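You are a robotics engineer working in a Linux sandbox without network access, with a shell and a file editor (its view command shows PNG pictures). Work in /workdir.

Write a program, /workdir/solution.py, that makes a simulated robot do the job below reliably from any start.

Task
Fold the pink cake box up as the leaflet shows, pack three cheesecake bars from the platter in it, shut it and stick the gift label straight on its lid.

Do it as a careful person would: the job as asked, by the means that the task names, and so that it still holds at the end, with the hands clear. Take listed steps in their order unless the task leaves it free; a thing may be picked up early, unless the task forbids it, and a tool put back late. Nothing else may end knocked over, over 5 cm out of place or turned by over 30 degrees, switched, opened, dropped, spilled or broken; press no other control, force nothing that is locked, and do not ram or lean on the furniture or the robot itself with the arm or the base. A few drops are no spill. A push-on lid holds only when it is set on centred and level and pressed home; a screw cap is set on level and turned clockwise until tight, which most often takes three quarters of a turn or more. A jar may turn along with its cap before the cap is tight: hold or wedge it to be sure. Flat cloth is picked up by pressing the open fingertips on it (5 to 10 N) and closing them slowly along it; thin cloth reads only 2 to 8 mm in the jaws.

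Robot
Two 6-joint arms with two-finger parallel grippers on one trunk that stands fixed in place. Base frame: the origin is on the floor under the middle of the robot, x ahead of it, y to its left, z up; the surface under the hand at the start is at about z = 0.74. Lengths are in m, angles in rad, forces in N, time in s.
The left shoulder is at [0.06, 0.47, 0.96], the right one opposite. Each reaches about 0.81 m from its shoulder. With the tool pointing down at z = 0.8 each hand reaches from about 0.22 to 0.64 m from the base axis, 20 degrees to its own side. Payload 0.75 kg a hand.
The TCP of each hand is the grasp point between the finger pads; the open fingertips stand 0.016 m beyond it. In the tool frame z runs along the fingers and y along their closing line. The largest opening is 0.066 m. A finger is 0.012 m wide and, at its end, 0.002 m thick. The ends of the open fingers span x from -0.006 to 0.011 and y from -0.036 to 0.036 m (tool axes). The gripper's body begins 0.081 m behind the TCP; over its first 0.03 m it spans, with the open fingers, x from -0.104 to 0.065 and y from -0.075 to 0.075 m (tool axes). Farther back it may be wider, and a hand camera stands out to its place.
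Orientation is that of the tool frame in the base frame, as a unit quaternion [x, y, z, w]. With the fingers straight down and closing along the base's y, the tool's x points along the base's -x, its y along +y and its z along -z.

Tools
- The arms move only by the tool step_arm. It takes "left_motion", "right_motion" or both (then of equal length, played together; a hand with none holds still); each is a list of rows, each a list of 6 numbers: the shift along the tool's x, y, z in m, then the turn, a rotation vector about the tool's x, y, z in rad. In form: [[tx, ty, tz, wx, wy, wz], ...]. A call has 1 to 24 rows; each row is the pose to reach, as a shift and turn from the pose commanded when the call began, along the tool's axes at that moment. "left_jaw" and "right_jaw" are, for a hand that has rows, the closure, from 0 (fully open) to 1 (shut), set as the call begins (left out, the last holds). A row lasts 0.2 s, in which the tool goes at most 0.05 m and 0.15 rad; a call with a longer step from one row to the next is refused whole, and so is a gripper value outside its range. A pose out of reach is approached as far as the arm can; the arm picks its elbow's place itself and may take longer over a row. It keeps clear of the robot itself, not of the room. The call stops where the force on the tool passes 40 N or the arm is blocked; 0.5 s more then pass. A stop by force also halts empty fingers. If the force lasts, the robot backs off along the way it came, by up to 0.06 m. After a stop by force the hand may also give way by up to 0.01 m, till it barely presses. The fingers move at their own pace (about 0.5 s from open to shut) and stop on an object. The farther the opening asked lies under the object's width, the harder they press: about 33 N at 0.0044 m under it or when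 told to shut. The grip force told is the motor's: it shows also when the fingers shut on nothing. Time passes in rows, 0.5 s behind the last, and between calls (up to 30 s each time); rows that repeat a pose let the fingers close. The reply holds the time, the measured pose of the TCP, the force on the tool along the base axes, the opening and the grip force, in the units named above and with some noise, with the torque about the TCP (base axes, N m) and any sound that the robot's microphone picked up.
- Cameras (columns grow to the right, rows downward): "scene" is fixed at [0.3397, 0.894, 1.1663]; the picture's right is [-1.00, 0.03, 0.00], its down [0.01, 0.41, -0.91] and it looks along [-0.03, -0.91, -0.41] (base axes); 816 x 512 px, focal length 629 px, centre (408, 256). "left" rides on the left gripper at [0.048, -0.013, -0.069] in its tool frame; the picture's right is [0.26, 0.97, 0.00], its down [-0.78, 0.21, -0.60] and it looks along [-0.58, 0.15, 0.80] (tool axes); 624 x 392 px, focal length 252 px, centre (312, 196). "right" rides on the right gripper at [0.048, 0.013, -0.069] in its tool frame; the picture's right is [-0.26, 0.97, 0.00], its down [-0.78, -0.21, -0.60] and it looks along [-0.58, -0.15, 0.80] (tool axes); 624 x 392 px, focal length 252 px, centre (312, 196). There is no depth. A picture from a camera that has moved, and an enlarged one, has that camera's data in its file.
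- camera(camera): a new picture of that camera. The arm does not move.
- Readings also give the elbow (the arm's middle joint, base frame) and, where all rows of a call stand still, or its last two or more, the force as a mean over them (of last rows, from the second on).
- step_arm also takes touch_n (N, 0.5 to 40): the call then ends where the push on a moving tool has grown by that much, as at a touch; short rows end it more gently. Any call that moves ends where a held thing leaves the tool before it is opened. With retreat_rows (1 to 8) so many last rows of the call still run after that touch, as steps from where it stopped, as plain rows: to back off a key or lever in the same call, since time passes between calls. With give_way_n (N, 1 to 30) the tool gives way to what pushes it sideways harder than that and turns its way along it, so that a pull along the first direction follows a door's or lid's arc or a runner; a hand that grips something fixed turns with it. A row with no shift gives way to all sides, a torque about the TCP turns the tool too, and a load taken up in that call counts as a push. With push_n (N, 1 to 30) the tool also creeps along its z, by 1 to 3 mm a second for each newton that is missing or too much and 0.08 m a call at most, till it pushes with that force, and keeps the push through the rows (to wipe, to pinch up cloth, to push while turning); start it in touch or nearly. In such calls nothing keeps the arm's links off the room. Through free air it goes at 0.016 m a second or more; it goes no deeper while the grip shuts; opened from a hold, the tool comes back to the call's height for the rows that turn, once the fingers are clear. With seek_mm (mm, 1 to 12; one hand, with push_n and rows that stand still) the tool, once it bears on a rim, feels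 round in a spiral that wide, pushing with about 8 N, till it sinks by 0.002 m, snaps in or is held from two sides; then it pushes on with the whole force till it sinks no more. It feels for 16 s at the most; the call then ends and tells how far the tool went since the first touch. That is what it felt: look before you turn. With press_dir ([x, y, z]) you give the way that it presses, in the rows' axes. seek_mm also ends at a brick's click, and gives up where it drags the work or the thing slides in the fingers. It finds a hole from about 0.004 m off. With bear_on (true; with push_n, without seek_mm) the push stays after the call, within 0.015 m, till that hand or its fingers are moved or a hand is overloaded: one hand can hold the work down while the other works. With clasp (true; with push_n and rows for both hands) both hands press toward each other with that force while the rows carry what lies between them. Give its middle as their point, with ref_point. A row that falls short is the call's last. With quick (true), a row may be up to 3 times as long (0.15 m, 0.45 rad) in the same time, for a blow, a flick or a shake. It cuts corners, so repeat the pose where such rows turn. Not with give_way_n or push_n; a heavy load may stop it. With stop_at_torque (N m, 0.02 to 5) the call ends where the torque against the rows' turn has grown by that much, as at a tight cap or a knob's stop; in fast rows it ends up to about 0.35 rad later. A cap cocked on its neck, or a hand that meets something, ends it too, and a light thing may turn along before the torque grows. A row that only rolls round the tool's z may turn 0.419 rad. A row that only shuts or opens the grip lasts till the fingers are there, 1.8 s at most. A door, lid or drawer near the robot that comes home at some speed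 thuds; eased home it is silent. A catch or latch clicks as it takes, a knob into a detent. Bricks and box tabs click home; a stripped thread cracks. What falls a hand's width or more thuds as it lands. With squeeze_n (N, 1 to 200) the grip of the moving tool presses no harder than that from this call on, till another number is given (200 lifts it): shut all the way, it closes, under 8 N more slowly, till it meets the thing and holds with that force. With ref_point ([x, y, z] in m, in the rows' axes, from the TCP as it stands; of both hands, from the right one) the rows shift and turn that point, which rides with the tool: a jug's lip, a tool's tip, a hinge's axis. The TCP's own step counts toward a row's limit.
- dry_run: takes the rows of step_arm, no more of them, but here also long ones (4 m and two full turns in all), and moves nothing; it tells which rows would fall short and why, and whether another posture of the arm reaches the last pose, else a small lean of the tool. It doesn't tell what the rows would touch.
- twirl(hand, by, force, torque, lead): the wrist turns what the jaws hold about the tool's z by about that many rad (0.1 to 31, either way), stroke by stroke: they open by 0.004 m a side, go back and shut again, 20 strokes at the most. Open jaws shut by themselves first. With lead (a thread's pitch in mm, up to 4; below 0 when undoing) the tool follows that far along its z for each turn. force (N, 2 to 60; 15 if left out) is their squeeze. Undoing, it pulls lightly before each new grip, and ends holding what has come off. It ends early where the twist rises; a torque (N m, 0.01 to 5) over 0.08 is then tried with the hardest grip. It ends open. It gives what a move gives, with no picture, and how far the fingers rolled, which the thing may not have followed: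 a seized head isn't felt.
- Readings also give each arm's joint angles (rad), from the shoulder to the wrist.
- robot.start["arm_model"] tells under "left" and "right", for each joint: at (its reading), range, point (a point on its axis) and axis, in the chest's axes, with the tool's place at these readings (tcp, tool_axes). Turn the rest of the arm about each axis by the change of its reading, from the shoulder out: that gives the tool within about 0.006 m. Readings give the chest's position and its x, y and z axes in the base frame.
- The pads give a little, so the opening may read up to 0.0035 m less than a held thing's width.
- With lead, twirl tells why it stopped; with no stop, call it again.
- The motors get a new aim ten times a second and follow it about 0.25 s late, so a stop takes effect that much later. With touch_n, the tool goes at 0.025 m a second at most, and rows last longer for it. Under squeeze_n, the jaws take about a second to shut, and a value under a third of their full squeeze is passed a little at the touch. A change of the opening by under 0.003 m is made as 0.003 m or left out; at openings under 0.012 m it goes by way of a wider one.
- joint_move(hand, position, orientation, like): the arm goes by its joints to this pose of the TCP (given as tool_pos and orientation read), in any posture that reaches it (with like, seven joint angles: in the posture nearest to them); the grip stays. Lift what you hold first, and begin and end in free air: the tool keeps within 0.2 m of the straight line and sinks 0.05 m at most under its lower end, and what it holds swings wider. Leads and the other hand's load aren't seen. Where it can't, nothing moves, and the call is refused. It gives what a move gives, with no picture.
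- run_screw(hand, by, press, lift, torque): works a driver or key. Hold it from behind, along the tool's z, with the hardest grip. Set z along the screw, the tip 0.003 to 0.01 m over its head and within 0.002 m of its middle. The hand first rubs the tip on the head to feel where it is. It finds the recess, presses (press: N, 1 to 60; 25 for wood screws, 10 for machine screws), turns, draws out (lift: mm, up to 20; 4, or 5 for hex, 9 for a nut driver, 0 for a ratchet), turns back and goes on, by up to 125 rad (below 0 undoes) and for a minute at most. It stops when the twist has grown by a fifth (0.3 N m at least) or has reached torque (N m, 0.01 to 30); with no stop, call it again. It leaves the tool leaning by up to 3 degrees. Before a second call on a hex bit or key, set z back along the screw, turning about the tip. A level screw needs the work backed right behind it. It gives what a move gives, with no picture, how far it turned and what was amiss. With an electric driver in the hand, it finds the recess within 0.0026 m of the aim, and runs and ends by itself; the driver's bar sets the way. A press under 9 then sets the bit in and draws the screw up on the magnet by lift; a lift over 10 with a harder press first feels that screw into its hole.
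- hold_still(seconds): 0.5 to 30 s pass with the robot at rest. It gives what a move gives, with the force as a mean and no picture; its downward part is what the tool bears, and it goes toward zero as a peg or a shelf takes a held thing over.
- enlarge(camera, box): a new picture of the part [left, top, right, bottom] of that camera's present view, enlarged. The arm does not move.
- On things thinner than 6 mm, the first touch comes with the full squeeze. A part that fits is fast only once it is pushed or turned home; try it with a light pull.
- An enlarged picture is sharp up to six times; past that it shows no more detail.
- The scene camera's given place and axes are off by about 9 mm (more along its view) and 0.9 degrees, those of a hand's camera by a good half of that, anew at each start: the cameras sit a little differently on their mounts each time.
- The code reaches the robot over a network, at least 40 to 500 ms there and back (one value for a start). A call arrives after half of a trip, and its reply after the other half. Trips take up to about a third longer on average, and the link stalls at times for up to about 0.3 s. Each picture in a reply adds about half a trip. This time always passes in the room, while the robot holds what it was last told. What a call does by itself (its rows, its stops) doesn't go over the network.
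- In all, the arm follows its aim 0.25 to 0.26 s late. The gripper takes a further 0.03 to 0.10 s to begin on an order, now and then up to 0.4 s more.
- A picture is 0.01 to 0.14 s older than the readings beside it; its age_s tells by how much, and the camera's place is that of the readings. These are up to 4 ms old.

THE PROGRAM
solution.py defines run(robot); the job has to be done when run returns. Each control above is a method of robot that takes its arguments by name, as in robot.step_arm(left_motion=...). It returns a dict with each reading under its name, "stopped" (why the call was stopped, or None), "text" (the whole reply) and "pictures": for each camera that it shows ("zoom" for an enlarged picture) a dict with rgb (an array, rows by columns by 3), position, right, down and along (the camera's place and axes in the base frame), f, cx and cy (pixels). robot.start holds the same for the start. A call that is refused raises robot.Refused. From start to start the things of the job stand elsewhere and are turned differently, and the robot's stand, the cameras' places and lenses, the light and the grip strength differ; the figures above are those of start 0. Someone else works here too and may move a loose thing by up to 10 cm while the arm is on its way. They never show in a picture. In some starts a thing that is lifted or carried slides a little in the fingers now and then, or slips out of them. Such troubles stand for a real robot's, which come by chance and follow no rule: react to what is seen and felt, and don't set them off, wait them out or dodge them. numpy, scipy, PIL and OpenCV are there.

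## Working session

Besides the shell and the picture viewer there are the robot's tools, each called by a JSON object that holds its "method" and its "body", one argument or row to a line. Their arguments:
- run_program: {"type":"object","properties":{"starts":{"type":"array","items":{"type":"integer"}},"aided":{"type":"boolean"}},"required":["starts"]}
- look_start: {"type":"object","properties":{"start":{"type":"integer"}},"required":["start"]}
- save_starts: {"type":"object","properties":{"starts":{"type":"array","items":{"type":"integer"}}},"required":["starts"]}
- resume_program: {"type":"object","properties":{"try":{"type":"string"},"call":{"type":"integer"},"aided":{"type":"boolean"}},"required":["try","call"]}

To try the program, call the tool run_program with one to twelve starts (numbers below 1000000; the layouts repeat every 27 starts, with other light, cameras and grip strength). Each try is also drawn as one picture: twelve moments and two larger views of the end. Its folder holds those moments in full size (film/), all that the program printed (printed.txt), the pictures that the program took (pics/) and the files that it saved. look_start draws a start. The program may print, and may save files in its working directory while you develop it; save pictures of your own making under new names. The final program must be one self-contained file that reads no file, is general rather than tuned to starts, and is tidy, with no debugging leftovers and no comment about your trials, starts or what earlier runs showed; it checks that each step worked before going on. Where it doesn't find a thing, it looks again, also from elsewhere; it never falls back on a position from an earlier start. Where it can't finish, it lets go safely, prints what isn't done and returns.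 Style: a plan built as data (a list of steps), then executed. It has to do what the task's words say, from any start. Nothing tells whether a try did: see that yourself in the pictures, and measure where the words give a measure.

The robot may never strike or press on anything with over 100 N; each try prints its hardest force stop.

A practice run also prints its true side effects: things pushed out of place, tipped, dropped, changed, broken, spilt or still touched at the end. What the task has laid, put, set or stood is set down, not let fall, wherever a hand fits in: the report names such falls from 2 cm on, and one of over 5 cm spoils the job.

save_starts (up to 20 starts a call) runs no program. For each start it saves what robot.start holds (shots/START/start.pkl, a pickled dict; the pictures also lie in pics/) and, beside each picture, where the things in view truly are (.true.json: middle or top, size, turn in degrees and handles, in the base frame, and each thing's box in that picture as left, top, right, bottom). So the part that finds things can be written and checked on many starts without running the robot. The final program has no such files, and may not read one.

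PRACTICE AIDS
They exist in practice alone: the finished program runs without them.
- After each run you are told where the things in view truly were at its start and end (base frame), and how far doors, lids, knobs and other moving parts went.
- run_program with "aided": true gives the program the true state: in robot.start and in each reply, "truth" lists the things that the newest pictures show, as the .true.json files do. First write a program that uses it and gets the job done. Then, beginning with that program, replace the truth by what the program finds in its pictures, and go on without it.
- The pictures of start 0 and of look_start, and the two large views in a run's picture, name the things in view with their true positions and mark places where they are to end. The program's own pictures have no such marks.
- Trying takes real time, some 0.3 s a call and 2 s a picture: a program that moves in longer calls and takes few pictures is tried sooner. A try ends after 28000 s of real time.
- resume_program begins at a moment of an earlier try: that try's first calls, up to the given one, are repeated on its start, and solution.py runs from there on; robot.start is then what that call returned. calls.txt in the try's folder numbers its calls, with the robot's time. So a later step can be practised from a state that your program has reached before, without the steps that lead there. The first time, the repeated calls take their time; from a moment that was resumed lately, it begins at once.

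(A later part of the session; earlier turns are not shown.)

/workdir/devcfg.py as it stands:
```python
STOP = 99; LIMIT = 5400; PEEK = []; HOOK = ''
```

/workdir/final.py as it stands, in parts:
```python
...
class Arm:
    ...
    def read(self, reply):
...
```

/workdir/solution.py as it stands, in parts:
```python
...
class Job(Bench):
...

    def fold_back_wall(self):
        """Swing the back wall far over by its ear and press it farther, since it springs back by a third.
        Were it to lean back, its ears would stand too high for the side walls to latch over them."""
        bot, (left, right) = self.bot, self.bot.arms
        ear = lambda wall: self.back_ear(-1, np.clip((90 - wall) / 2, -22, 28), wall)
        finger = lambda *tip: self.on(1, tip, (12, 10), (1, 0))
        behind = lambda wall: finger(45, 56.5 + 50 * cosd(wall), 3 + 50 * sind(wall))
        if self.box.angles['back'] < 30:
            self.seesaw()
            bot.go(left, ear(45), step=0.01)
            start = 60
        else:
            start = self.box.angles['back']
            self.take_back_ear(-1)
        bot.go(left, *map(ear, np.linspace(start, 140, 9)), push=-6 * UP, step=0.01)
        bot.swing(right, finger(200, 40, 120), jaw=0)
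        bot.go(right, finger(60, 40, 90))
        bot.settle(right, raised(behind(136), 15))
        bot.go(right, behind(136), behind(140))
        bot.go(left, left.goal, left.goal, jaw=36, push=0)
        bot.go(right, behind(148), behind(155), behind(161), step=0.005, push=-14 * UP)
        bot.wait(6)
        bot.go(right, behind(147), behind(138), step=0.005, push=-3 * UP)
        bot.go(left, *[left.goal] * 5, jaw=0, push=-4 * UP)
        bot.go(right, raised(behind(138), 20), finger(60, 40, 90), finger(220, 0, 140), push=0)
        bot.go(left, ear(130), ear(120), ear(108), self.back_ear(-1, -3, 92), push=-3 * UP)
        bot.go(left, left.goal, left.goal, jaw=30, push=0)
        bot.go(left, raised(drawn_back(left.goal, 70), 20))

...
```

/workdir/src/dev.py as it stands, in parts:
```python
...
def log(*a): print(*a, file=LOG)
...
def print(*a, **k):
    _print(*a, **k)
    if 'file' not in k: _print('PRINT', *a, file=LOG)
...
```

```bash
cd /workdir; echo == 23; sed -n '/next 12:/,$p' runs/102_start23/log.txt | grep 'latch_side\|^LOOK\|^==\|PRINT' | grep -v 'came\|join\|park\|hover' | cut -c1-210
```

```text
== 23
== call 595 t=1084 next 12:latch the left wall | 
  606 step latch_side:1377<carry_out:1686 L[-288.1  -52.8  232.8] F[0 0 0] w66.0
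  613 step latch_side:1377<carry_out:1686 L[-212.   -21.4  129.7] F[-2 -2 -1] w66.0
  614 step latch_side:1378<carry_out:1686 L[-179.   -22.3   76.5] F[-1 -1  1] w66.0
  615 step latch_side:1378<carry_out:1686 L[-176.9  -22.2   73.8] F[-1  0  1] w66.0
  616 step latch_side:1379<carry_out:1686 L[-95.6 -21.6  61. ] F[-2 -1  1] w66.0
  617 step latch_side:1380<carry_out:1686 L[-80.8 -22.2  62.8] F[-2 -2  1] w66.0
  618 step latch_side:1381<carry_out:1686 L[-86.6 -22.7  59.4] F[ 3  2 -1] w66.0
  619 step latch_side:1382<carry_out:1686 L[-88.  -22.2  60. ] F[ 3  2 -1] w50.4
  620 step latch_side:1384<carry_out:1686 L[-75.9 -21.7  62.4] F[-4 -1  2] w50.2
  621 step latch_side:1384<carry_out:1686 L[-72.  -22.   58.4] F[-2 -1  2] w49.9
  622 step latch_side:1384<carry_out:1686 L[-72.  -21.9  58.1] F[-1  0  2] w49.9
  623 step latch_side:1384<carry_out:1686 L[-71.7 -22.   58.1] F[-1 -1  2] w50.2
  624 step latch_side:1384<carry_out:1686 L[-73.1 -21.4  57.1] F[ 0 -1  1] w49.9
  625 step latch_side:1384<carry_out:1686 L[-77.3 -20.3  49.8] F[-2 -1  2] w50.2
  626 step latch_side:1384<carry_out:1686 L[-75.8 -20.4  50.1] F[-2  0  2] w49.9
  627 step latch_side:1384<carry_out:1686 L[-74.6 -20.7  50.7] F[-3 -1  1] w50.2
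  628 step latch_side:1384<carry_out:1686 L[-73.5 -20.8  50.9] F[-3  0  2] w50.4
  629 step latch_side:1384<carry_out:1686 L[-70.7 -21.7  45. ] F[-1 -1  1] w49.9
  630 step latch_side:1384<carry_out:1686 L[-70.8 -21.7  44.2] F[-3 -2  2] w49.9
  631 step latch_side:1384<carry_out:1686 L[-70.8 -21.9  44.2] F[0 0 2] w49.9
  632 step latch_side:1384<carry_out:1686 L[-72.  -22.1  43.8] F[ 0 -1  2] w50.2
  633 step latch_side:1386<carry_out:1686 L[-75.1 -22.2  40.3] F[-1 -1  2] w50.2
  634 step latch_side:1387<carry_out:1686 L[-74.6 -22.6  40. ] F[-1 -2  1] w41.3
  635 step latch_side:1386<carry_out:1686 L[-78.3 -23.4  29.4] F[1 0 3] w41.3
  636 step latch_side:1387<carry_out:1686 L[-80.5 -23.6  27.5] F[ 0 -1  2] w35.5
  637 step latch_side:1387<carry_out:1686 L[-80.7 -23.7  27. ] F[-1 -1  2] w35.3
  638 step latch_side:1387<carry_out:1686 L[-79.7 -24.4  27. ] F[ 0 -1  2] w35.3
  639 step latch_side:1387<carry_out:1686 L[-79.5 -24.5  26.9] F[-2 -1  3] w35.3
  640 step latch_side:1386<carry_out:1686 L[-77.7 -23.8  21.2] F[ 1 -1  3] w35.3
  641 step latch_side:1387<carry_out:1686 L[-78.8 -23.7  19.1] F[-1  1  2] w31.2
  642 step latch_side:1387<carry_out:1686 L[-78.5 -23.8  19. ] F[ 1 -1  3] w31.2
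  643 step latch_side:1387<carry_out:1686 L[-80.6 -23.5  17.6] F[-1 -1  2] w31.2
  644 step latch_side:1386<carry_out:1686 L[-84.6 -24.   15.4] F[ 4  3 -2] w31.4
  645 step latch_side:1387<carry_out:1686 L[-85.  -24.1  15.7] F[ 4  1 -2] w22.8
  646 step latch_side:1389<carry_out:1686 L[-88.  -24.4  15.9] F[ 7  2 -1] w9.1
  647 step latch_side:1391<carry_out:1686 L[-87.8 -23.8  14.4] F[-2 -1  9] w9.1
  648 step latch_side:1392<carry_out:1686 L[-87.5 -23.5  13. ] F[-15 -10  33] w8.6
  649 step latch_side:1393<carry_out:1686 L[-87.8 -23.4  13.1] F[ 0 -2  7] w8.4
  650 step latch_side:1394<carry_out:1686 L[-87.5 -23.7  13.3] F[ 1  0 -1] w30.7
  651 step latch_side:1395<carry_out:1686 L[-91.9 -21.9  84.9] F[-1  0 -2] w30.5
  666 step latch_side:1400<carry_out:1686 L[-87.4  -7.5  69.7] F[0 0 2] w0.0
  667 step latch_side:1400<carry_out:1686 L[-87.3  -7.8  68.2] F[ 1  1 14] w0.0
  668 step latch_side:1400<carry_out:1686 L[-86.2  -8.   67.4] F[ 3  0 23] w0.0
  669 step let_go:1094<latch_side:1401 L[-87.2  -7.7  68.2] F[0 0 5] w0.0
  670 step let_go:1095<latch_side:1401 L[-87.6  -8.9 105.9] F[ 1  0 -2] w0.0
  673 step let_go:1094<latch_side:1403 R[ 48.9 -21.6   3.1] F[ 2 -1  6] w0.0
  674 step let_go:1095<latch_side:1403 R[ 46.5 -19.5 116.5] F[ 0  0 -1] w0.0
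LOOK 680 4050/0.78 4052/0.87 cpu 2.9 F=92 B=84 LFE=90 LBE=90 LO=87 LT=90 LI=90 RFE=92 RBE=88 RI=24 | [  0.364  -0.032 -87.131] || 
  692 step latch_side:1377<carry_out:1686 L[-288.5  -53.4  232.4] F[ 1  0 -1] w66.0
  699 step latch_side:1377<carry_out:1686 L[-213.2  -20.6  126.6] F[-2 -1  0] w66.0
  700 step latch_side:1378<carry_out:1686 L[-179.7  -20.5   75.2] F[-2 -1  1] w66.0
  701 step latch_side:1378<carry_out:1686 L[-177.6  -21.4   73.8] F[-1 -1  1] w66.0
  702 step latch_side:1379<carry_out:1686 L[-95.4 -22.6  60. ] F[-2 -1  0] w66.0
  703 step latch_side:1380<carry_out:1686 L[-82.  -22.5  62.8] F[-4 -1  0] w66.0
  704 step latch_side:1381<carry_out:1686 L[-87.7 -22.6  59.8] F[ 2  2 -1] w66.0
  705 step latch_side:1382<carry_out:1686 L[-88.  -22.6  59.7] F[ 2  2 -2] w50.2
  706 step latch_side:1384<carry_out:1686 L[-75.2 -22.5  63. ] F[-3 -2  1] w50.2
  707 step latch_side:1384<carry_out:1686 L[-75.1 -22.5  62.6] F[-3 -1  1] w50.2
  708 step latch_side:1384<carry_out:1686 L[-75.1 -22.5  62.6] F[-2 -2  2] w50.2
  709 step latch_side:1384<carry_out:1686 L[-75.  -22.5  62.6] F[-2 -1  2] w50.2
  710 step latch_side:1384<carry_out:1686 L[-75.7 -20.8  56.8] F[-3 -1  0] w50.2
  711 step latch_side:1384<carry_out:1686 L[-76.  -20.7  56.5] F[-3 -1  1] w50.2
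  712 step latch_side:1384<carry_out:1686 L[-75.8 -20.8  56.5] F[-3  0  1] w50.2
  713 step latch_side:1384<carry_out:1686 L[-75.5 -20.8  56.6] F[-3 -1  1] w50.2
  714 step latch_side:1384<carry_out:1686 L[-72.  -20.9  51.8] F[-3 -1  2] w50.2
  715 step latch_side:1384<carry_out:1686 L[-71.9 -20.9  51.5] F[-2 -1  1] w50.2
  716 step latch_side:1384<carry_out:1686 L[-71.8 -20.9  51.5] F[-2 -1  1] w50.2
  717 step latch_side:1384<carry_out:1686 L[-71.7 -20.8  51.4] F[-1  1  2] w50.2
  718 step latch_side:1384<carry_out:1686 L[-72.5 -20.2  45.4] F[-3 -2  2] w49.9
  719 step latch_side:1386<carry_out:1686 L[-74.9 -20.5  41. ] F[-1 -2  1] w50.2
  720 step latch_side:1387<carry_out:1686 L[-74.5 -20.4  40. ] F[-1 -1  2] w41.3
  721 step latch_side:1387<carry_out:1686 L[-75.  -20.6  39.8] F[-1 -1  0] w41.3
  722 step latch_side:1386<carry_out:1686 L[-79.  -21.8  28.6] F[1 0 2] w41.3
  723 step latch_side:1387<carry_out:1686 L[-79.6 -21.6  26.7] F[2 1 1] w35.3
  724 step latch_side:1387<carry_out:1686 L[-79.7 -21.6  26.6] F[1 1 1] w35.3
  725 step latch_side:1387<carry_out:1686 L[-79.8 -21.6  26.3] F[1 1 2] w35.3
  726 step latch_side:1387<carry_out:1686 L[-79.8 -21.7  26.2] F[0 0 2] w35.3
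  727 step latch_side:1386<carry_out:1686 L[-79.5 -21.8  19.6] F[ 1 -1  1] w35.3
  728 step latch_side:1387<carry_out:1686 L[-79.6 -21.6  18.7] F[1 0 1] w31.4
  729 step latch_side:1386<carry_out:1686 L[-84.7 -22.7  16. ] F[ 5  3 -1] w31.4
  730 step latch_side:1387<carry_out:1686 L[-85.6 -23.1  16.2] F[ 3  0 -2] w22.8
  731 step latch_side:1389<carry_out:1686 L[-87.5 -23.9  16.4] F[ 9  2 -1] w9.1
  732 step latch_side:1391<carry_out:1686 L[-87.2 -24.4  14.4] F[-1 -2  9] w9.4
  733 step latch_side:1392<carry_out:1686 L[-86.8 -23.3  11.6] F[-15 -11  32] w8.6
  734 step latch_side:1393<carry_out:1686 L[-87.1 -23.3  11.9] F[ 3 -1  5] w8.4
  735 step latch_side:1394<carry_out:1686 L[-86.7 -23.6  12. ] F[0 0 0] w30.7
  736 step latch_side:1395<carry_out:1686 L[-92.7 -21.4  83.8] F[ 0  0 -2] w30.5
  751 step latch_side:1400<carry_out:1686 L[-86.5  -6.9  69.1] F[0 0 1] w0.0
  752 step latch_side:1400<carry_out:1686 L[-86.4  -7.2  67.4] F[ 2  1 13] w0.0
  753 step latch_side:1400<carry_out:1686 L[-86.3  -7.   66.7] F[ 2  0 23] w0.0
  754 step let_go:1094<latch_side:1401 L[-86.8  -7.1  67.4] F[-2 -1  3] w0.0
  755 step let_go:1095<latch_side:1401 L[-85.6  -6.1 105.3] F[ 0  0 -1] w0.0
  758 step let_go:1094<latch_side:1403 R[ 52.6 -26.1   3.3] F[0 0 2] w0.0
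  759 step let_go:1095<latch_side:1403 R[ 51.7 -24.1 114.7] F[ 1 -1 -2] w0.0
LOOK 765 4072/0.82 4065/0.94 cpu 2.9 F=92 B=85 LFE=90 LBE=90 LO=86 LT=90 LI=90 RFE=92 RBE=88 RI=24 | [  0.362  -0.034 -87.024] || 
== call 766 t=1352 next 13:crease the right wall | 
LOOK 805 3543/0.76 3537/0.76 cpu 4.4 F=90 B=83 LFE=90 LBE=90 LO=87 LT=90 LI=90 RFE=92 RBE=88 RO=42 RT=46 RI=21 | [  0.361  -0.033 -87.837] || 
== call 806 t=1434 next 14:latch the right wall | 
  817 step latch_side:1377<carry_out:1686 R[217.1 -72.  234. ] F[0 0 0] w66.0
  824 step latch_side:1377<carry_out:1686 R[216.  -19.3 126.1] F[ 0 -2  0] w66.0
  825 step latch_side:1378<carry_out:1686 R[180.2 -19.5  74.1] F[ 0 -1  1] w66.0
  826 step latch_side:1378<carry_out:1686 R[179.  -20.1  73.1] F[ 1 -1  1] w66.0
  827 step latch_side:1378<carry_out:1686 R[178.6 -22.   72.4] F[ 0 -1  0] w66.0
  828 step latch_side:1379<carry_out:1686 R[ 93.8 -22.6  63.9] F[ 1 -2  1] w66.0
  829 step latch_side:1380<carry_out:1686 R[ 79.6 -22.2  64.5] F[ 2 -3  0] w66.0
  830 step latch_side:1381<carry_out:1686 R[ 84.2 -22.1  63. ] F[-2  2  0] w66.0
  831 step latch_side:1382<carry_out:1686 R[ 85.5 -22.7  62.2] F[ 0  1 -1] w50.2
  832 step latch_side:1384<carry_out:1686 R[ 74.5 -22.7  64.5] F[ 3 -2 -1] w50.4
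  833 step latch_side:1384<carry_out:1686 R[ 74.2 -22.7  64.5] F[ 3 -3  1] w50.2
  834 step latch_side:1384<carry_out:1686 R[ 73.9 -23.1  64.6] F[ 2 -2  0] w50.2
  835 step latch_side:1384<carry_out:1686 R[ 74.6 -21.7  64.7] F[ 2 -2  1] w50.2
  836 step latch_side:1384<carry_out:1686 R[ 75.5 -20.4  60.1] F[ 3 -1  1] w49.9
  837 step latch_side:1384<carry_out:1686 R[ 75.6 -20.2  59.7] F[ 3 -2  1] w49.9
  838 step latch_side:1384<carry_out:1686 R[ 75.5 -20.1  59.8] F[ 4 -2  1] w50.2
  839 step latch_side:1384<carry_out:1686 R[ 73.8 -20.1  53.5] F[ 2 -2  1] w49.9
  840 step latch_side:1384<carry_out:1686 R[ 72.7 -20.5  46.5] F[ 3 -1  1] w49.9
  841 step latch_side:1386<carry_out:1686 R[ 74.9 -20.4  42.7] F[ 2 -2  2] w49.9
  842 step latch_side:1387<carry_out:1686 R[ 75.  -20.4  42.6] F[ 2 -2  3] w39.1
  843 step latch_side:1386<carry_out:1686 R[ 76.8 -20.6  32.7] F[-1  1  3] w42.2
  844 step latch_side:1387<carry_out:1686 R[ 78.3 -20.4  31.3] F[0 0 2] w33.4
  845 step latch_side:1386<carry_out:1686 R[ 79.1 -19.7  22.1] F[0 0 2] w36.2
  846 step latch_side:1387<carry_out:1686 R[ 79.6 -20.2  21.5] F[-2  1  1] w31.4
  847 step latch_side:1386<carry_out:1686 R[ 82.2 -20.9  21.1] F[-3  2 -2] w31.7
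  848 step latch_side:1387<carry_out:1686 R[ 83.5 -20.8  20.8] F[-3  1 -2] w22.1
  849 step latch_side:1387<carry_out:1686 R[ 83.6 -20.7  20.7] F[-3  2 -1] w22.1
  850 step latch_side:1387<carry_out:1686 R[ 83.7 -20.8  20.7] F[-3  2  0] w21.8
  851 step latch_side:1387<carry_out:1686 R[ 85.4 -21.2  21.1] F[-3  0 -2] w21.8
  852 step latch_side:1389<carry_out:1686 R[ 89.5 -21.9  22.9] F[-4  0 -6] w8.6
  853 step latch_side:1391<carry_out:1686 R[ 89.3 -21.5  21. ] F[ 5 -6 19] w9.1
  854 step latch_side:1392<carry_out:1686 R[ 89.2 -18.7  12.4] F[ 13 -10  33] w8.9 heard: click, click
  855 step latch_side:1393<carry_out:1686 R[ 89.5 -18.8  12.1] F[-3  2  0] w8.4
  856 step latch_side:1394<carry_out:1686 R[ 89.6 -19.3  12.2] F[ 0 -1  0] w29.5
  857 step latch_side:1395<carry_out:1686 R[ 90.8 -19.3  89.3] F[ 1  0 -1] w29.5
  872 step latch_side:1400<carry_out:1686 R[84.9 -6.3 69.7] F[0 0 1] w0.0
  873 step latch_side:1400<carry_out:1686 R[85.3 -6.4 67. ] F[-1  0 12] w0.0
  874 step latch_side:1400<carry_out:1686 R[85.3 -6.4 66.5] F[-3  3 20] w0.0
  875 step let_go:1094<latch_side:1401 R[85.3 -6.5 66.7] F[ 0 -1  4] w0.0
  876 step let_go:1095<latch_side:1401 R[ 85.1  -6.  109.4] F[ 0  0 -2] w0.0
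  879 step let_go:1094<latch_side:1403 L[-52.  -24.6   4.3] F[-1 -1  0] w0.0
  880 step let_go:1095<latch_side:1403 L[-50.4 -21.5 117.8] F[ 0  0 -2] w0.0
LOOK 886 2996/0.77 3003/0.76 cpu 2.3 F=92 B=88 LFE=90 LBE=90 LO=82 LT=90 LI=90 RFE=90 RBE=90 RO=88 RT=90 RI=90 | [  0.361  -0.032 -87.644] || 
== call 887 t=1564 next 15:pack the first bar | 
LOOK 917 2694/0.82 cpu 0.6 F=92 B=88 LFE=90 LBE=90 LO=90 LT=90 LI=90 RFE=90 RBE=90 RO=87 RT=90 RI=90 | [  0.36   -0.032 -87.815] || 
== call 918 t=1612 next 16:pack the second bar | 
LOOK 938 4846/0.70 cpu 0.5 F=87 B=87 LFE=90 LBE=90 LO=90 LT=90 LI=90 RFE=90 RBE=90 RO=88 RT=90 RI=90 | [  0.36   -0.032 -87.847] || 
LOOK 950 2476/0.76 cpu 0.7 F=93 B=88 LFE=90 LBE=90 LO=82 LT=90 LI=90 RFE=90 RBE=90 RO=86 RT=89 RI=90 | [  0.36   -0.031 -87.765] || 
== call 951 t=1662 next 17:pack the third bar | 
PRINT pack the third bar: the box has been moved
LOOK 965 2461/0.75 cpu 0.8 F=93 B=88 LFE=90 LBE=90 LO=80 LT=89 LI=90 RFE=90 RBE=90 RO=86 RT=90 RI=90 | [  0.36   -0.031 -87.736] || 
PRINT pack the third bar: the box has been moved
LOOK 980 2491/0.78 cpu 0.8 F=92 B=88 LFE=90 LBE=90 LO=82 LT=90 LI=90 RFE=90 RBE=90 RO=86 RT=89 RI=90 | [  0.36   -0.031 -87.679] || 
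PRINT pack the third bar: the box has been moved
LOOK 994 2491/0.76 cpu 0.7 F=92 B=88 LFE=90 LBE=90 LO=80 LT=89 LI=90 RFE=90 RBE=90 RO=86 RT=89 RI=90 | [  0.36   -0.031 -87.707] || 
PRINT pack the third bar: the box has been moved
LOOK 1009 2516/0.76 cpu 0.8 F=92 B=88 LFE=90 LBE=90 LO=81 LT=90 LI=90 RFE=90 RBE=90 RO=87 RT=90 RI=90 | [  0.36   -0.032 -87.773] || 
PRINT FAILED 17 pack the third bar it did not work in 4 tries
PRINT END step 17 t=1738 real 2288 | 
```

```bash
cd /workdir; for s in 18 23 17 20 16 22 21; do echo == $s; grep 'fold_back_wall:125[2-9]\|fold_back_wall:126[01]' runs/102_start$s/log.txt | cut -c1-120 | sed 's/<carry_out:[0-9]*//; s/fold_back_wall//' | sed -n '3,9p'; grep 'LIFT right' runs/102_start$s/log.txt | tr '\n' ' ' | cut -c1-150; echo; done; sed -n 1250,1262p runs/102_start18/solution.py
```

```text
== 18
  295 step :1253 R[45.  17.2 46. ] F[-2  0  0] w0.0
  296 step :1253 R[45.1 17.1 45.1] F[-2  3  0] w0.0
  297 step :1254 R[44.1 19.8 42.3] F[-1  2  1] w0.0
  298 step :1255 L[-106.3   30.7   29.2] F[ 1  0 -1] w35.8
  299 step :1256 R[45.9 19.7 30.6] F[-2  4 15] w0.0
  300 hold :1257 R[46.  17.  27.3] F[-3  4 12] w0.0
  301 step :1258 R[50.1 25.4 40.8] F[ 0  0 -2] w0.0
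LIFT right 1.8 LIFT right 1.6 LIFT right 1.7 LIFT right 1.4 LIFT right 1.4 LIFT right 1.5 LIFT right 1.4 LIFT right -0.1 LIFT right 1.5 LIFT right 1.2

== 23
  232 step :1253 R[42.3 15.9 52. ] F[0 1 1] w0.0
  233 step :1253 R[47.1 18.  50.2] F[ 2 -2  1] w0.0
  234 step :1254 R[45.6 19.2 35.4] F[1 0 0] w0.0
  235 step :1255 L[-109.2   30.3   29.1] F[ 0  0 -2] w36.0
  236 step :1256 R[44.9 20.8 26.9] F[ 1  1 20] w0.0
  237 hold :1257 R[44.6 17.8 23.1] F[ 0  2 19] w0.0
  238 step :1258 R[48.5 23.5 34.4] F[0 0 0] w0.0
LIFT right 0.8 LIFT right 0.8 LIFT right 0.8 LIFT right 1.2 LIFT right 0.9 LIFT right -0.5 LIFT right 1.1 LIFT right 1.0 LIFT right 0.9 LIFT right 1.1

== 17
  260 step :1253 R[44.8 17.8 50.9] F[1 0 1] w0.0
  261 step :1253 R[44.3 17.7 50.9] F[ 1 -1  0] w0.0
  262 step :1254 R[41.8 19.7 40.7] F[-1  1  0] w0.0
  263 step :1255 L[-111.4   30.    23.1] F[0 0 0] w35.9
  264 step :1256 R[42.8 20.3 28.9] F[ 0  1 20] w0.0
  265 hold :1257 R[43.  17.2 24.5] F[-1  3 17] w0.0
  266 step :1258 R[47.4 24.7 37.2] F[1 1 0] w0.0
LIFT right 0.5 LIFT right 0.9 LIFT right 0.8 LIFT right 0.8 LIFT right 1.0 LIFT right 1.2 LIFT right -0.6 LIFT right 1.1 LIFT right 1.0 LIFT right 0.8

== 20
  292 step :1253 R[45.6 17.9 57.6] F[ 2 -2  1] w0.0
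  293 step :1253 R[44.5 18.4 54.1] F[ 3 -2  0] w0.0
  294 step :1254 R[41.4 22.3 40.8] F[1 0 1] w0.0
  295 step :1255 L[-106.8   35.1   30. ] F[ 0  1 -2] w35.6
  296 step :1256 R[41.6 23.4 30.5] F[ 2  1 21] w0.0
  297 hold :1257 R[41.5 20.6 26. ] F[-2  2 17] w0.0
  298 step :1258 R[44.9 25.5 34.6] F[0 0 1] w0.0
LIFT right 2.7 LIFT right 2.9 LIFT right 2.4 LIFT right 2.3 LIFT right 1.7 LIFT right 1.5 LIFT right 0.1 LIFT right 1.6 LIFT right 1.5 LIFT right 1.6 

== 16
  252 step :1253 R[43.1 19.9 53.2] F[1 0 1] w0.0
  253 step :1253 R[43.2 17.4 51.9] F[0 0 1] w0.0
  254 step :1254 R[44.1 17.6 37.1] F[1 0 3] w0.0
  255 step :1255 L[-104.6   31.3   29.5] F[ 0  0 -1] w35.8
  256 step :1256 R[44.  17.9 29.9] F[-1  2 23] w0.0
  257 hold :1257 R[44.1 14.6 24.5] F[-2  2 17] w0.0
  258 step :1258 R[48.4 20.9 32.9] F[1 1 0] w0.0
LIFT right 0.7 LIFT right 0.8 LIFT right 0.8 LIFT right 0.6 LIFT right 0.9 LIFT right 0.8 LIFT right 0.8 LIFT right -0.6 LIFT right 1.1 LIFT right 1.0

== 22
  255 step :1253 R[46.5 24.2 53. ] F[1 0 0] w0.0
  256 step :1253 R[45.3 21.  52.1] F[0 0 0] w0.0
  257 step :1254 R[44.  19.9 38.4] F[-1  1  1] w0.0
  258 step :1255 L[-106.8   33.3   26.1] F[0 0 0] w35.9
  259 step :1256 R[43.4 18.2 30.7] F[ 2  2 24] w0.0
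  260 hold :1257 R[43.5 13.6 23.4] F[-1  2 19] w0.0
  261 step :1258 R[46.8 18.8 34.6] F[0 0 0] w0.0
LIFT right 1.7 LIFT right 1.7 LIFT right 1.3 LIFT right 1.2 LIFT right 1.9 LIFT right 1.7 LIFT right -0.2 LIFT right 1.7 LIFT right 1.6 LIFT right 1.8

== 21
  229 step :1253 R[43.7 19.7 53.1] F[0 1 1] w0.0
  230 step :1253 R[43.6 18.8 51.4] F[-1  1  0] w0.0
  231 step :1254 R[43.2 19.2 39.5] F[-1  0  4] w0.0
  232 step :1255 L[-107.4   34.1   30.9] F[ 0  1 -2] w35.7
  233 step :1256 R[43.2 18.6 32.1] F[ 1  2 24] w0.0
  234 hold :1257 R[43.1 13.6 23.3] F[-2  3 17] w0.0
  235 step :1258 R[48.3 20.3 32.7] F[ 0 -1 -1] w0.0
LIFT right 1.0 LIFT right 1.2 LIFT right 0.9 LIFT right 0.8 LIFT right 0.7 LIFT right -0.3 LIFT right 1.2 LIFT right 0.5 LIFT right 0.4 

        bot.go(left, *map(ear, np.linspace(start, 140, 9)), push=-6 * UP, step=0.01)
        bot.swing(right, finger(200, 40, 120), jaw=0)
        bot.go(right, finger(60, 40, 90))
        bot.settle(right, raised(behind(136), 15))
        bot.go(right, behind(136), behind(140))
        bot.go(left, left.goal, left.goal, jaw=36, push=0)
        bot.go(right, behind(148), behind(155), behind(161), step=0.005, push=-14 * UP)
        bot.wait(6)
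        bot.go(right, behind(147), behind(138), step=0.005, push=-3 * UP)
        bot.go(left, *[left.goal] * 5, jaw=0, push=-4 * UP)
        bot.go(right, raised(behind(138), 20), finger(60, 40, 90), finger(220, 0, 140), push=0)
        bot.go(left, ear(130), ear(120), ear(108), self.back_ear(-1, -3, 92), push=-3 * UP)
        bot.go(left, left.goal, left.goal, jaw=30, push=0)
```

```bash
cd /workdir; cat > /tmp/la2.py <<'E'
import re,sys,glob
for d in sorted(sum([glob.glob('/workdir/runs/'+p) for p in sys.argv[1:]],[])):
    try: L=open(d+'/log.txt').read().split('\n')
    except: continue
    cur=[];B=None
    for l in L:
        if 'latch_side' in l and ' step ' in l and 'park' not in l and 'hover' not in l and 'let_go' not in l: cur.append(l)
        if l.startswith('LOOK'):
            if cur:
                w=[c for c in cur if re.search(r' w(8|9|7)\.\d',c)]
                sh=lambda c: re.sub(r' +',' ',re.search(r'[LR]\[.*? w[\d.]+',c).group(0))
                side=re.search(r' ([LR])\[',cur[0]).group(1)
                if side==sys.argv[-1] or sys.argv[-1] not in 'LR':
                    print(d[-11:],'B',B,'clicks',sum(c.count('click') for c in cur),' | '.join(sh(c) for c in w[:3]),'=>',' '.join(l.split()[2:4]),re.findall(side+r'O=\d+',l))
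                cur=[]
            m=re.findall(r' B=(\d+)',l); B=m and m[-1]
E
python3 /tmp/la2.py '102*' '100*' L | cut -c1-230
```

```text
00_start111 B 83 clicks 2 L[-89.1 -26.5 18.5] F[ 8 3 -1] w8.6 | L[-89. -26.3 17. ] F[-3 -3 14] w9.0 | L[-88.6 -23.8 3.5] F[-9 -6 24] w8.6 => 3904/0.90 3908/0.89 ['LO=90']
00_start112 B 84 clicks 2 L[-89.4 -24. 17.8] F[ 5 2 -5] w9.2 | L[-89.4 -23.4 12.6] F[-2 -2 8] w9.2 | L[-88.8 -21.6 3.3] F[-11 -6 26] w8.6 => 2934/0.88 2936/0.88 ['LO=90']
00_start113 B 84 clicks 2 L[-88.2 -24.3 18.3] F[ 5 1 -5] w8.4 | L[-88. -24.4 18.1] F[-5 -4 18] w8.4 | L[-87.6 -21.8 4.5] F[-10 -5 27] w9.0 => 3560/0.88 3576/0.87 ['LO=90']
00_start114 B 85 clicks 2 L[-88.3 -21. 22.3] F[ 6 2 -6] w8.7 | L[-88.3 -20.9 21.7] F[-2 -3 14] w8.9 | L[-88.3 -18. 8.2] F[-8 -6 24] w8.9 => 3202/0.86 3204/0.86 ['LO=90']
00_start116 B 86 clicks 2 L[-89.5 -24.3 24.2] F[ 9 1 -1] w9.0 | L[-89.5 -24.1 24. ] F[-4 -4 20] w8.3 | L[-89.5 -20.2 6.6] F[-6 -5 24] w9.0 => 3583/0.91 3589/0.90 ['LO=90']
00_start117 B 84 clicks 2 L[-89.5 -25.9 17.6] F[-5 -6 18] w8.7 | L[-89.4 -22.7 3.6] F[-8 -7 25] w8.9 | L[-89.3 -22.8 3.1] F[1 0 4] w8.6 => 2894/0.87 2892/0.87 ['LO=90']
00_start118 B 83 clicks 2 L[-88.2 -25.4 21.6] F[10 2 0] w8.4 | L[-88. -25.3 21.8] F[-4 -4 17] w8.4 | L[-87.7 -22.8 9.6] F[-10 -7 27] w8.7 => 3252/0.93 3252/0.92 ['LO=90']
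00_start121 B 84 clicks 2 L[-90.3 -26.6 16.2] F[8 2 0] w8.6 | L[-90.2 -26.8 15.5] F[-2 -4 14] w8.6 | L[-90. -24. 3.] F[-7 -7 23] w8.6 => 3875/0.82 3866/0.81 ['LO=90']
100_start28 B 83 clicks 2 L[-90.1 -24.5 20.1] F[ 6 1 -1] w8.5 | L[-90.2 -24.1 20.4] F[-5 -5 19] w8.3 | L[-90.1 -21.2 2.9] F[-8 -6 22] w8.8 => 3069/0.91 3071/0.91 ['LO=90']
100_start56 B 85 clicks 2 L[-87.5 -25.8 19.5] F[ 8 3 -1] w8.8 | L[-87.2 -25.4 16.4] F[-1 -2 12] w9.2 | L[-87. -23.5 7.8] F[-9 -8 28] w8.6 => 3278/0.89 3281/0.89 ['LO=90']
100_start92 B 83 clicks 2 L[-87.6 -19.9 20.2] F[ 9 3 -6] w8.8 | L[-87.7 -19.8 20.4] F[-3 -3 18] w8.4 | L[-87.7 -17.1 5.9] F[-8 -5 25] w8.8 => 3025/0.87 3027/0.87 ['LO=90']
100_start93 B 84 clicks 2 L[-90.3 -24.1 17.7] F[6 2 0] w8.6 | L[-90.2 -23.6 16.5] F[-4 -2 14] w8.8 | L[-89.9 -21.2 4.2] F[-12 -5 26] w8.6 => 3952/0.88 3957/0.87 ['LO=90']
102_start14 B 85 clicks 2 L[-88.1 -26.7 20.2] F[6 2 1] w9.8 | L[-88.7 -26.3 11.9] F[ 3 -2 6] w9.4 | L[-88.5 -24.3 3.7] F[-6 -6 27] w8.8 => 3594/0.95 3593/0.94 ['LO=89']
102_start15 B 84 clicks 2 L[-88.9 -27.5 20.7] F[6 0 0] w9.2 | L[-89.3 -26.6 13.6] F[ 0 -1 8] w9.5 | L[-88.6 -25.7 8.6] F[-10 -7 29] w8.8 => 3406/0.96 3402/0.96 ['LO=88']
102_start16 B 85 clicks 2 L[-89. -25.7 19.3] F[ 8 1 -1] w9.2 | L[-89. -26.4 13.7] F[ 3 -1 8] w9.4 | L[-88.6 -23.9 3.3] F[-8 -7 25] w8.7 => 3381/0.85 3384/0.86 ['LO=90']
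102_start17 B 82 clicks 2 L[-90.2 -24.9 24.8] F[7 0 0] w8.6 | L[-90.3 -24.4 24.3] F[-3 -3 20] w8.6 | L[-90.1 -21.6 10.4] F[-8 -7 28] w8.8 => 3160/0.84 3164/0.84 ['LO=91']
102_start18 B 82 clicks 0 L[-90.3 -23.5 18.2] F[9 3 0] w8.6 | L[-90.1 -23.4 17.3] F[-3 -3 14] w9.0 | L[-90. -20.7 4.2] F[-7 -6 24] w9.0 => 3490/0.78 3479/0.84 ['LO=53']
102_start18 B 84 clicks 0 L[-89.9 -29.1 20.4] F[ 9 1 -1] w8.6 | L[-89.8 -28.6 17.8] F[-1 -2 14] w9.0 | L[-89.7 -26.2 4.4] F[-6 -5 24] w9.0 => 3472/0.78 3464/0.83 ['LO=57']
102_start18 B 84 clicks 0 L[-89.6 -23.3 16.6] F[ 8 2 -1] w8.6 | L[-89.6 -23.4 16.6] F[-3 -4 15] w8.6 | L[-89.6 -20.8 3.3] F[-8 -5 25] w8.6 => 3456/0.80 3451/0.89 ['LO=52']
102_start18 B 84 clicks 0 L[-89.4 -21.2 18. ] F[ 8 3 -2] w8.6 | L[-89.5 -21.6 18. ] F[-4 -4 16] w8.6 | L[-89.4 -18.7 3.3] F[-8 -6 25] w9.0 => 3500/0.83 3495/0.90 ['LO=59']
102_start19 B 85 clicks 2 L[-88.4 -23.6 17.5] F[ 5 0 -4] w8.7 | L[-88.2 -23.5 16.3] F[-5 -5 15] w9.0 | L[-87.9 -20.8 3. ] F[-9 -6 23] w8.7 => 3341/0.85 3341/0.86 ['LO=88']
102_start20 B 85 clicks 2 L[-91.2 -25.5 19.1] F[-5 -7 20] w8.6 | L[-91.3 -22.2 4.4] F[-9 -6 27] w8.9 | L[-91.1 -21.8 3.9] F[4 4 2] w8.6 => 3502/0.90 3487/0.90 ['LO=88']
102_start21 B 88 clicks 2 L[-89.9 -26.3 18.6] F[ 5 0 -1] w8.6 | L[-90. -26. 18.3] F[-6 -5 18] w8.6 | L[-89.7 -23.6 7. ] F[-13 -8 29] w9.0 => 3706/0.89 3704/0.92 ['LO=87']
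102_start22 B 86 clicks 2 L[-89.6 -20.9 20.4] F[ 6 1 -8] w9.1 | L[-89.3 -20.5 17. ] F[-2 -4 12] w9.1 | L[-89. -18.9 9.5] F[-11 -7 29] w8.8 => 3033/0.90 3033/0.91 ['LO=89']
102_start23 B 82 clicks 0 L[-88. -24.4 15.9] F[ 7 2 -1] w9.1 | L[-87.8 -23.8 14.4] F[-2 -1 9] w9.1 | L[-87.5 -23.5 13. ] F[-15 -10 33] w8.6 => 4050/0.78 4052/0.87 ['LO=87']
102_start23 B 84 clicks 0 L[-87.5 -23.9 16.4] F[ 9 2 -1] w9.1 | L[-87.2 -24.4 14.4] F[-1 -2 9] w9.4 | L[-86.8 -23.3 11.6] F[-15 -11 32] w8.6 => 4072/0.82 4065/0.94 ['LO=86']
102_start24 B 86 clicks 2 L[-91.3 -21.6 23. ] F[3 0 0] w9.0 | L[-91.3 -20.4 17.7] F[-2 -2 11] w9.4 | L[-91. -18.7 6.7] F[-10 -6 25] w8.3 => 3137/0.92 3136/0.91 ['LO=90']
```

```bash
cd /workdir; cat > /tmp/bb.py <<'E'
import re,sys,glob
for d in sorted(glob.glob('/workdir/runs/100*')):
    L=open(d+'/log.txt').read().split('next 5:')[1].split('next 13:')[0].split('\n'); last=None;o=[]
    for l in L:
        m=re.search(r'(drag|fold_back_wall|fold_back_ear|fold_front_wall|fold_front_ear|crease_side|latch_side)',l)
        if m: last=m.group(1)
        if l.startswith('LOOK'):
            o.append(''.join(w[0] for w in last.split('_'))+' '+re.search(r'\|\|.* B=(\d+)',l).group(1))
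    print(d[-8:],', '.join(o))
E
python3 /tmp/bb.py; ls runs/*/log.txt | while read f; do n=$(grep -c '^       .*B=' $f); [ $n -gt 20 ] && echo $f $n; done | tail -20
```

```text
start111 fbw 88, fbe 88, d 87, fbe 88, ffw 88, ffe 88, ffe 88, d 84, cs 83, ls 88
start112 fbw 91, d 88, fbe 88, d 86, fbe 85, d 84, ffw 84, d 84, ffe 84, ffe 84, cs 84, ls 88
runs/083_start3/log.txt 69
runs/084_start10/log.txt 202
runs/084_start11/log.txt 203
runs/084_start3/log.txt 146
runs/084_start4/log.txt 137
runs/084_start5/log.txt 171
runs/084_start6/log.txt 166
runs/084_start7/log.txt 178
runs/084_start8/log.txt 231
runs/089_start29/log.txt 65
runs/089_start33/log.txt 51
runs/089_start36/log.txt 55
runs/089_start37/log.txt 104
runs/089_start38/log.txt 50
runs/089_start39/log.txt 46
runs/089_start40/log.txt 48
runs/090_start35/log.txt 100
runs/092_start35/log.txt 98
runs/096_start93/log.txt 36
runs/099_start93/log.txt 51Traceback (most recent call last):
  File "/tmp/bb.py", line 8, in <module>
    o.append(''.join(w[0] for w in last.split('_'))+' '+re.search(r'\|\|.* B=(\d+)',l).group(1))
                                                        ^^^^^^^^^^^^^^^^^^^^^^^^^^^^^^^^^^^^
AttributeError: 'NoneType' object has no attribute 'group'
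```

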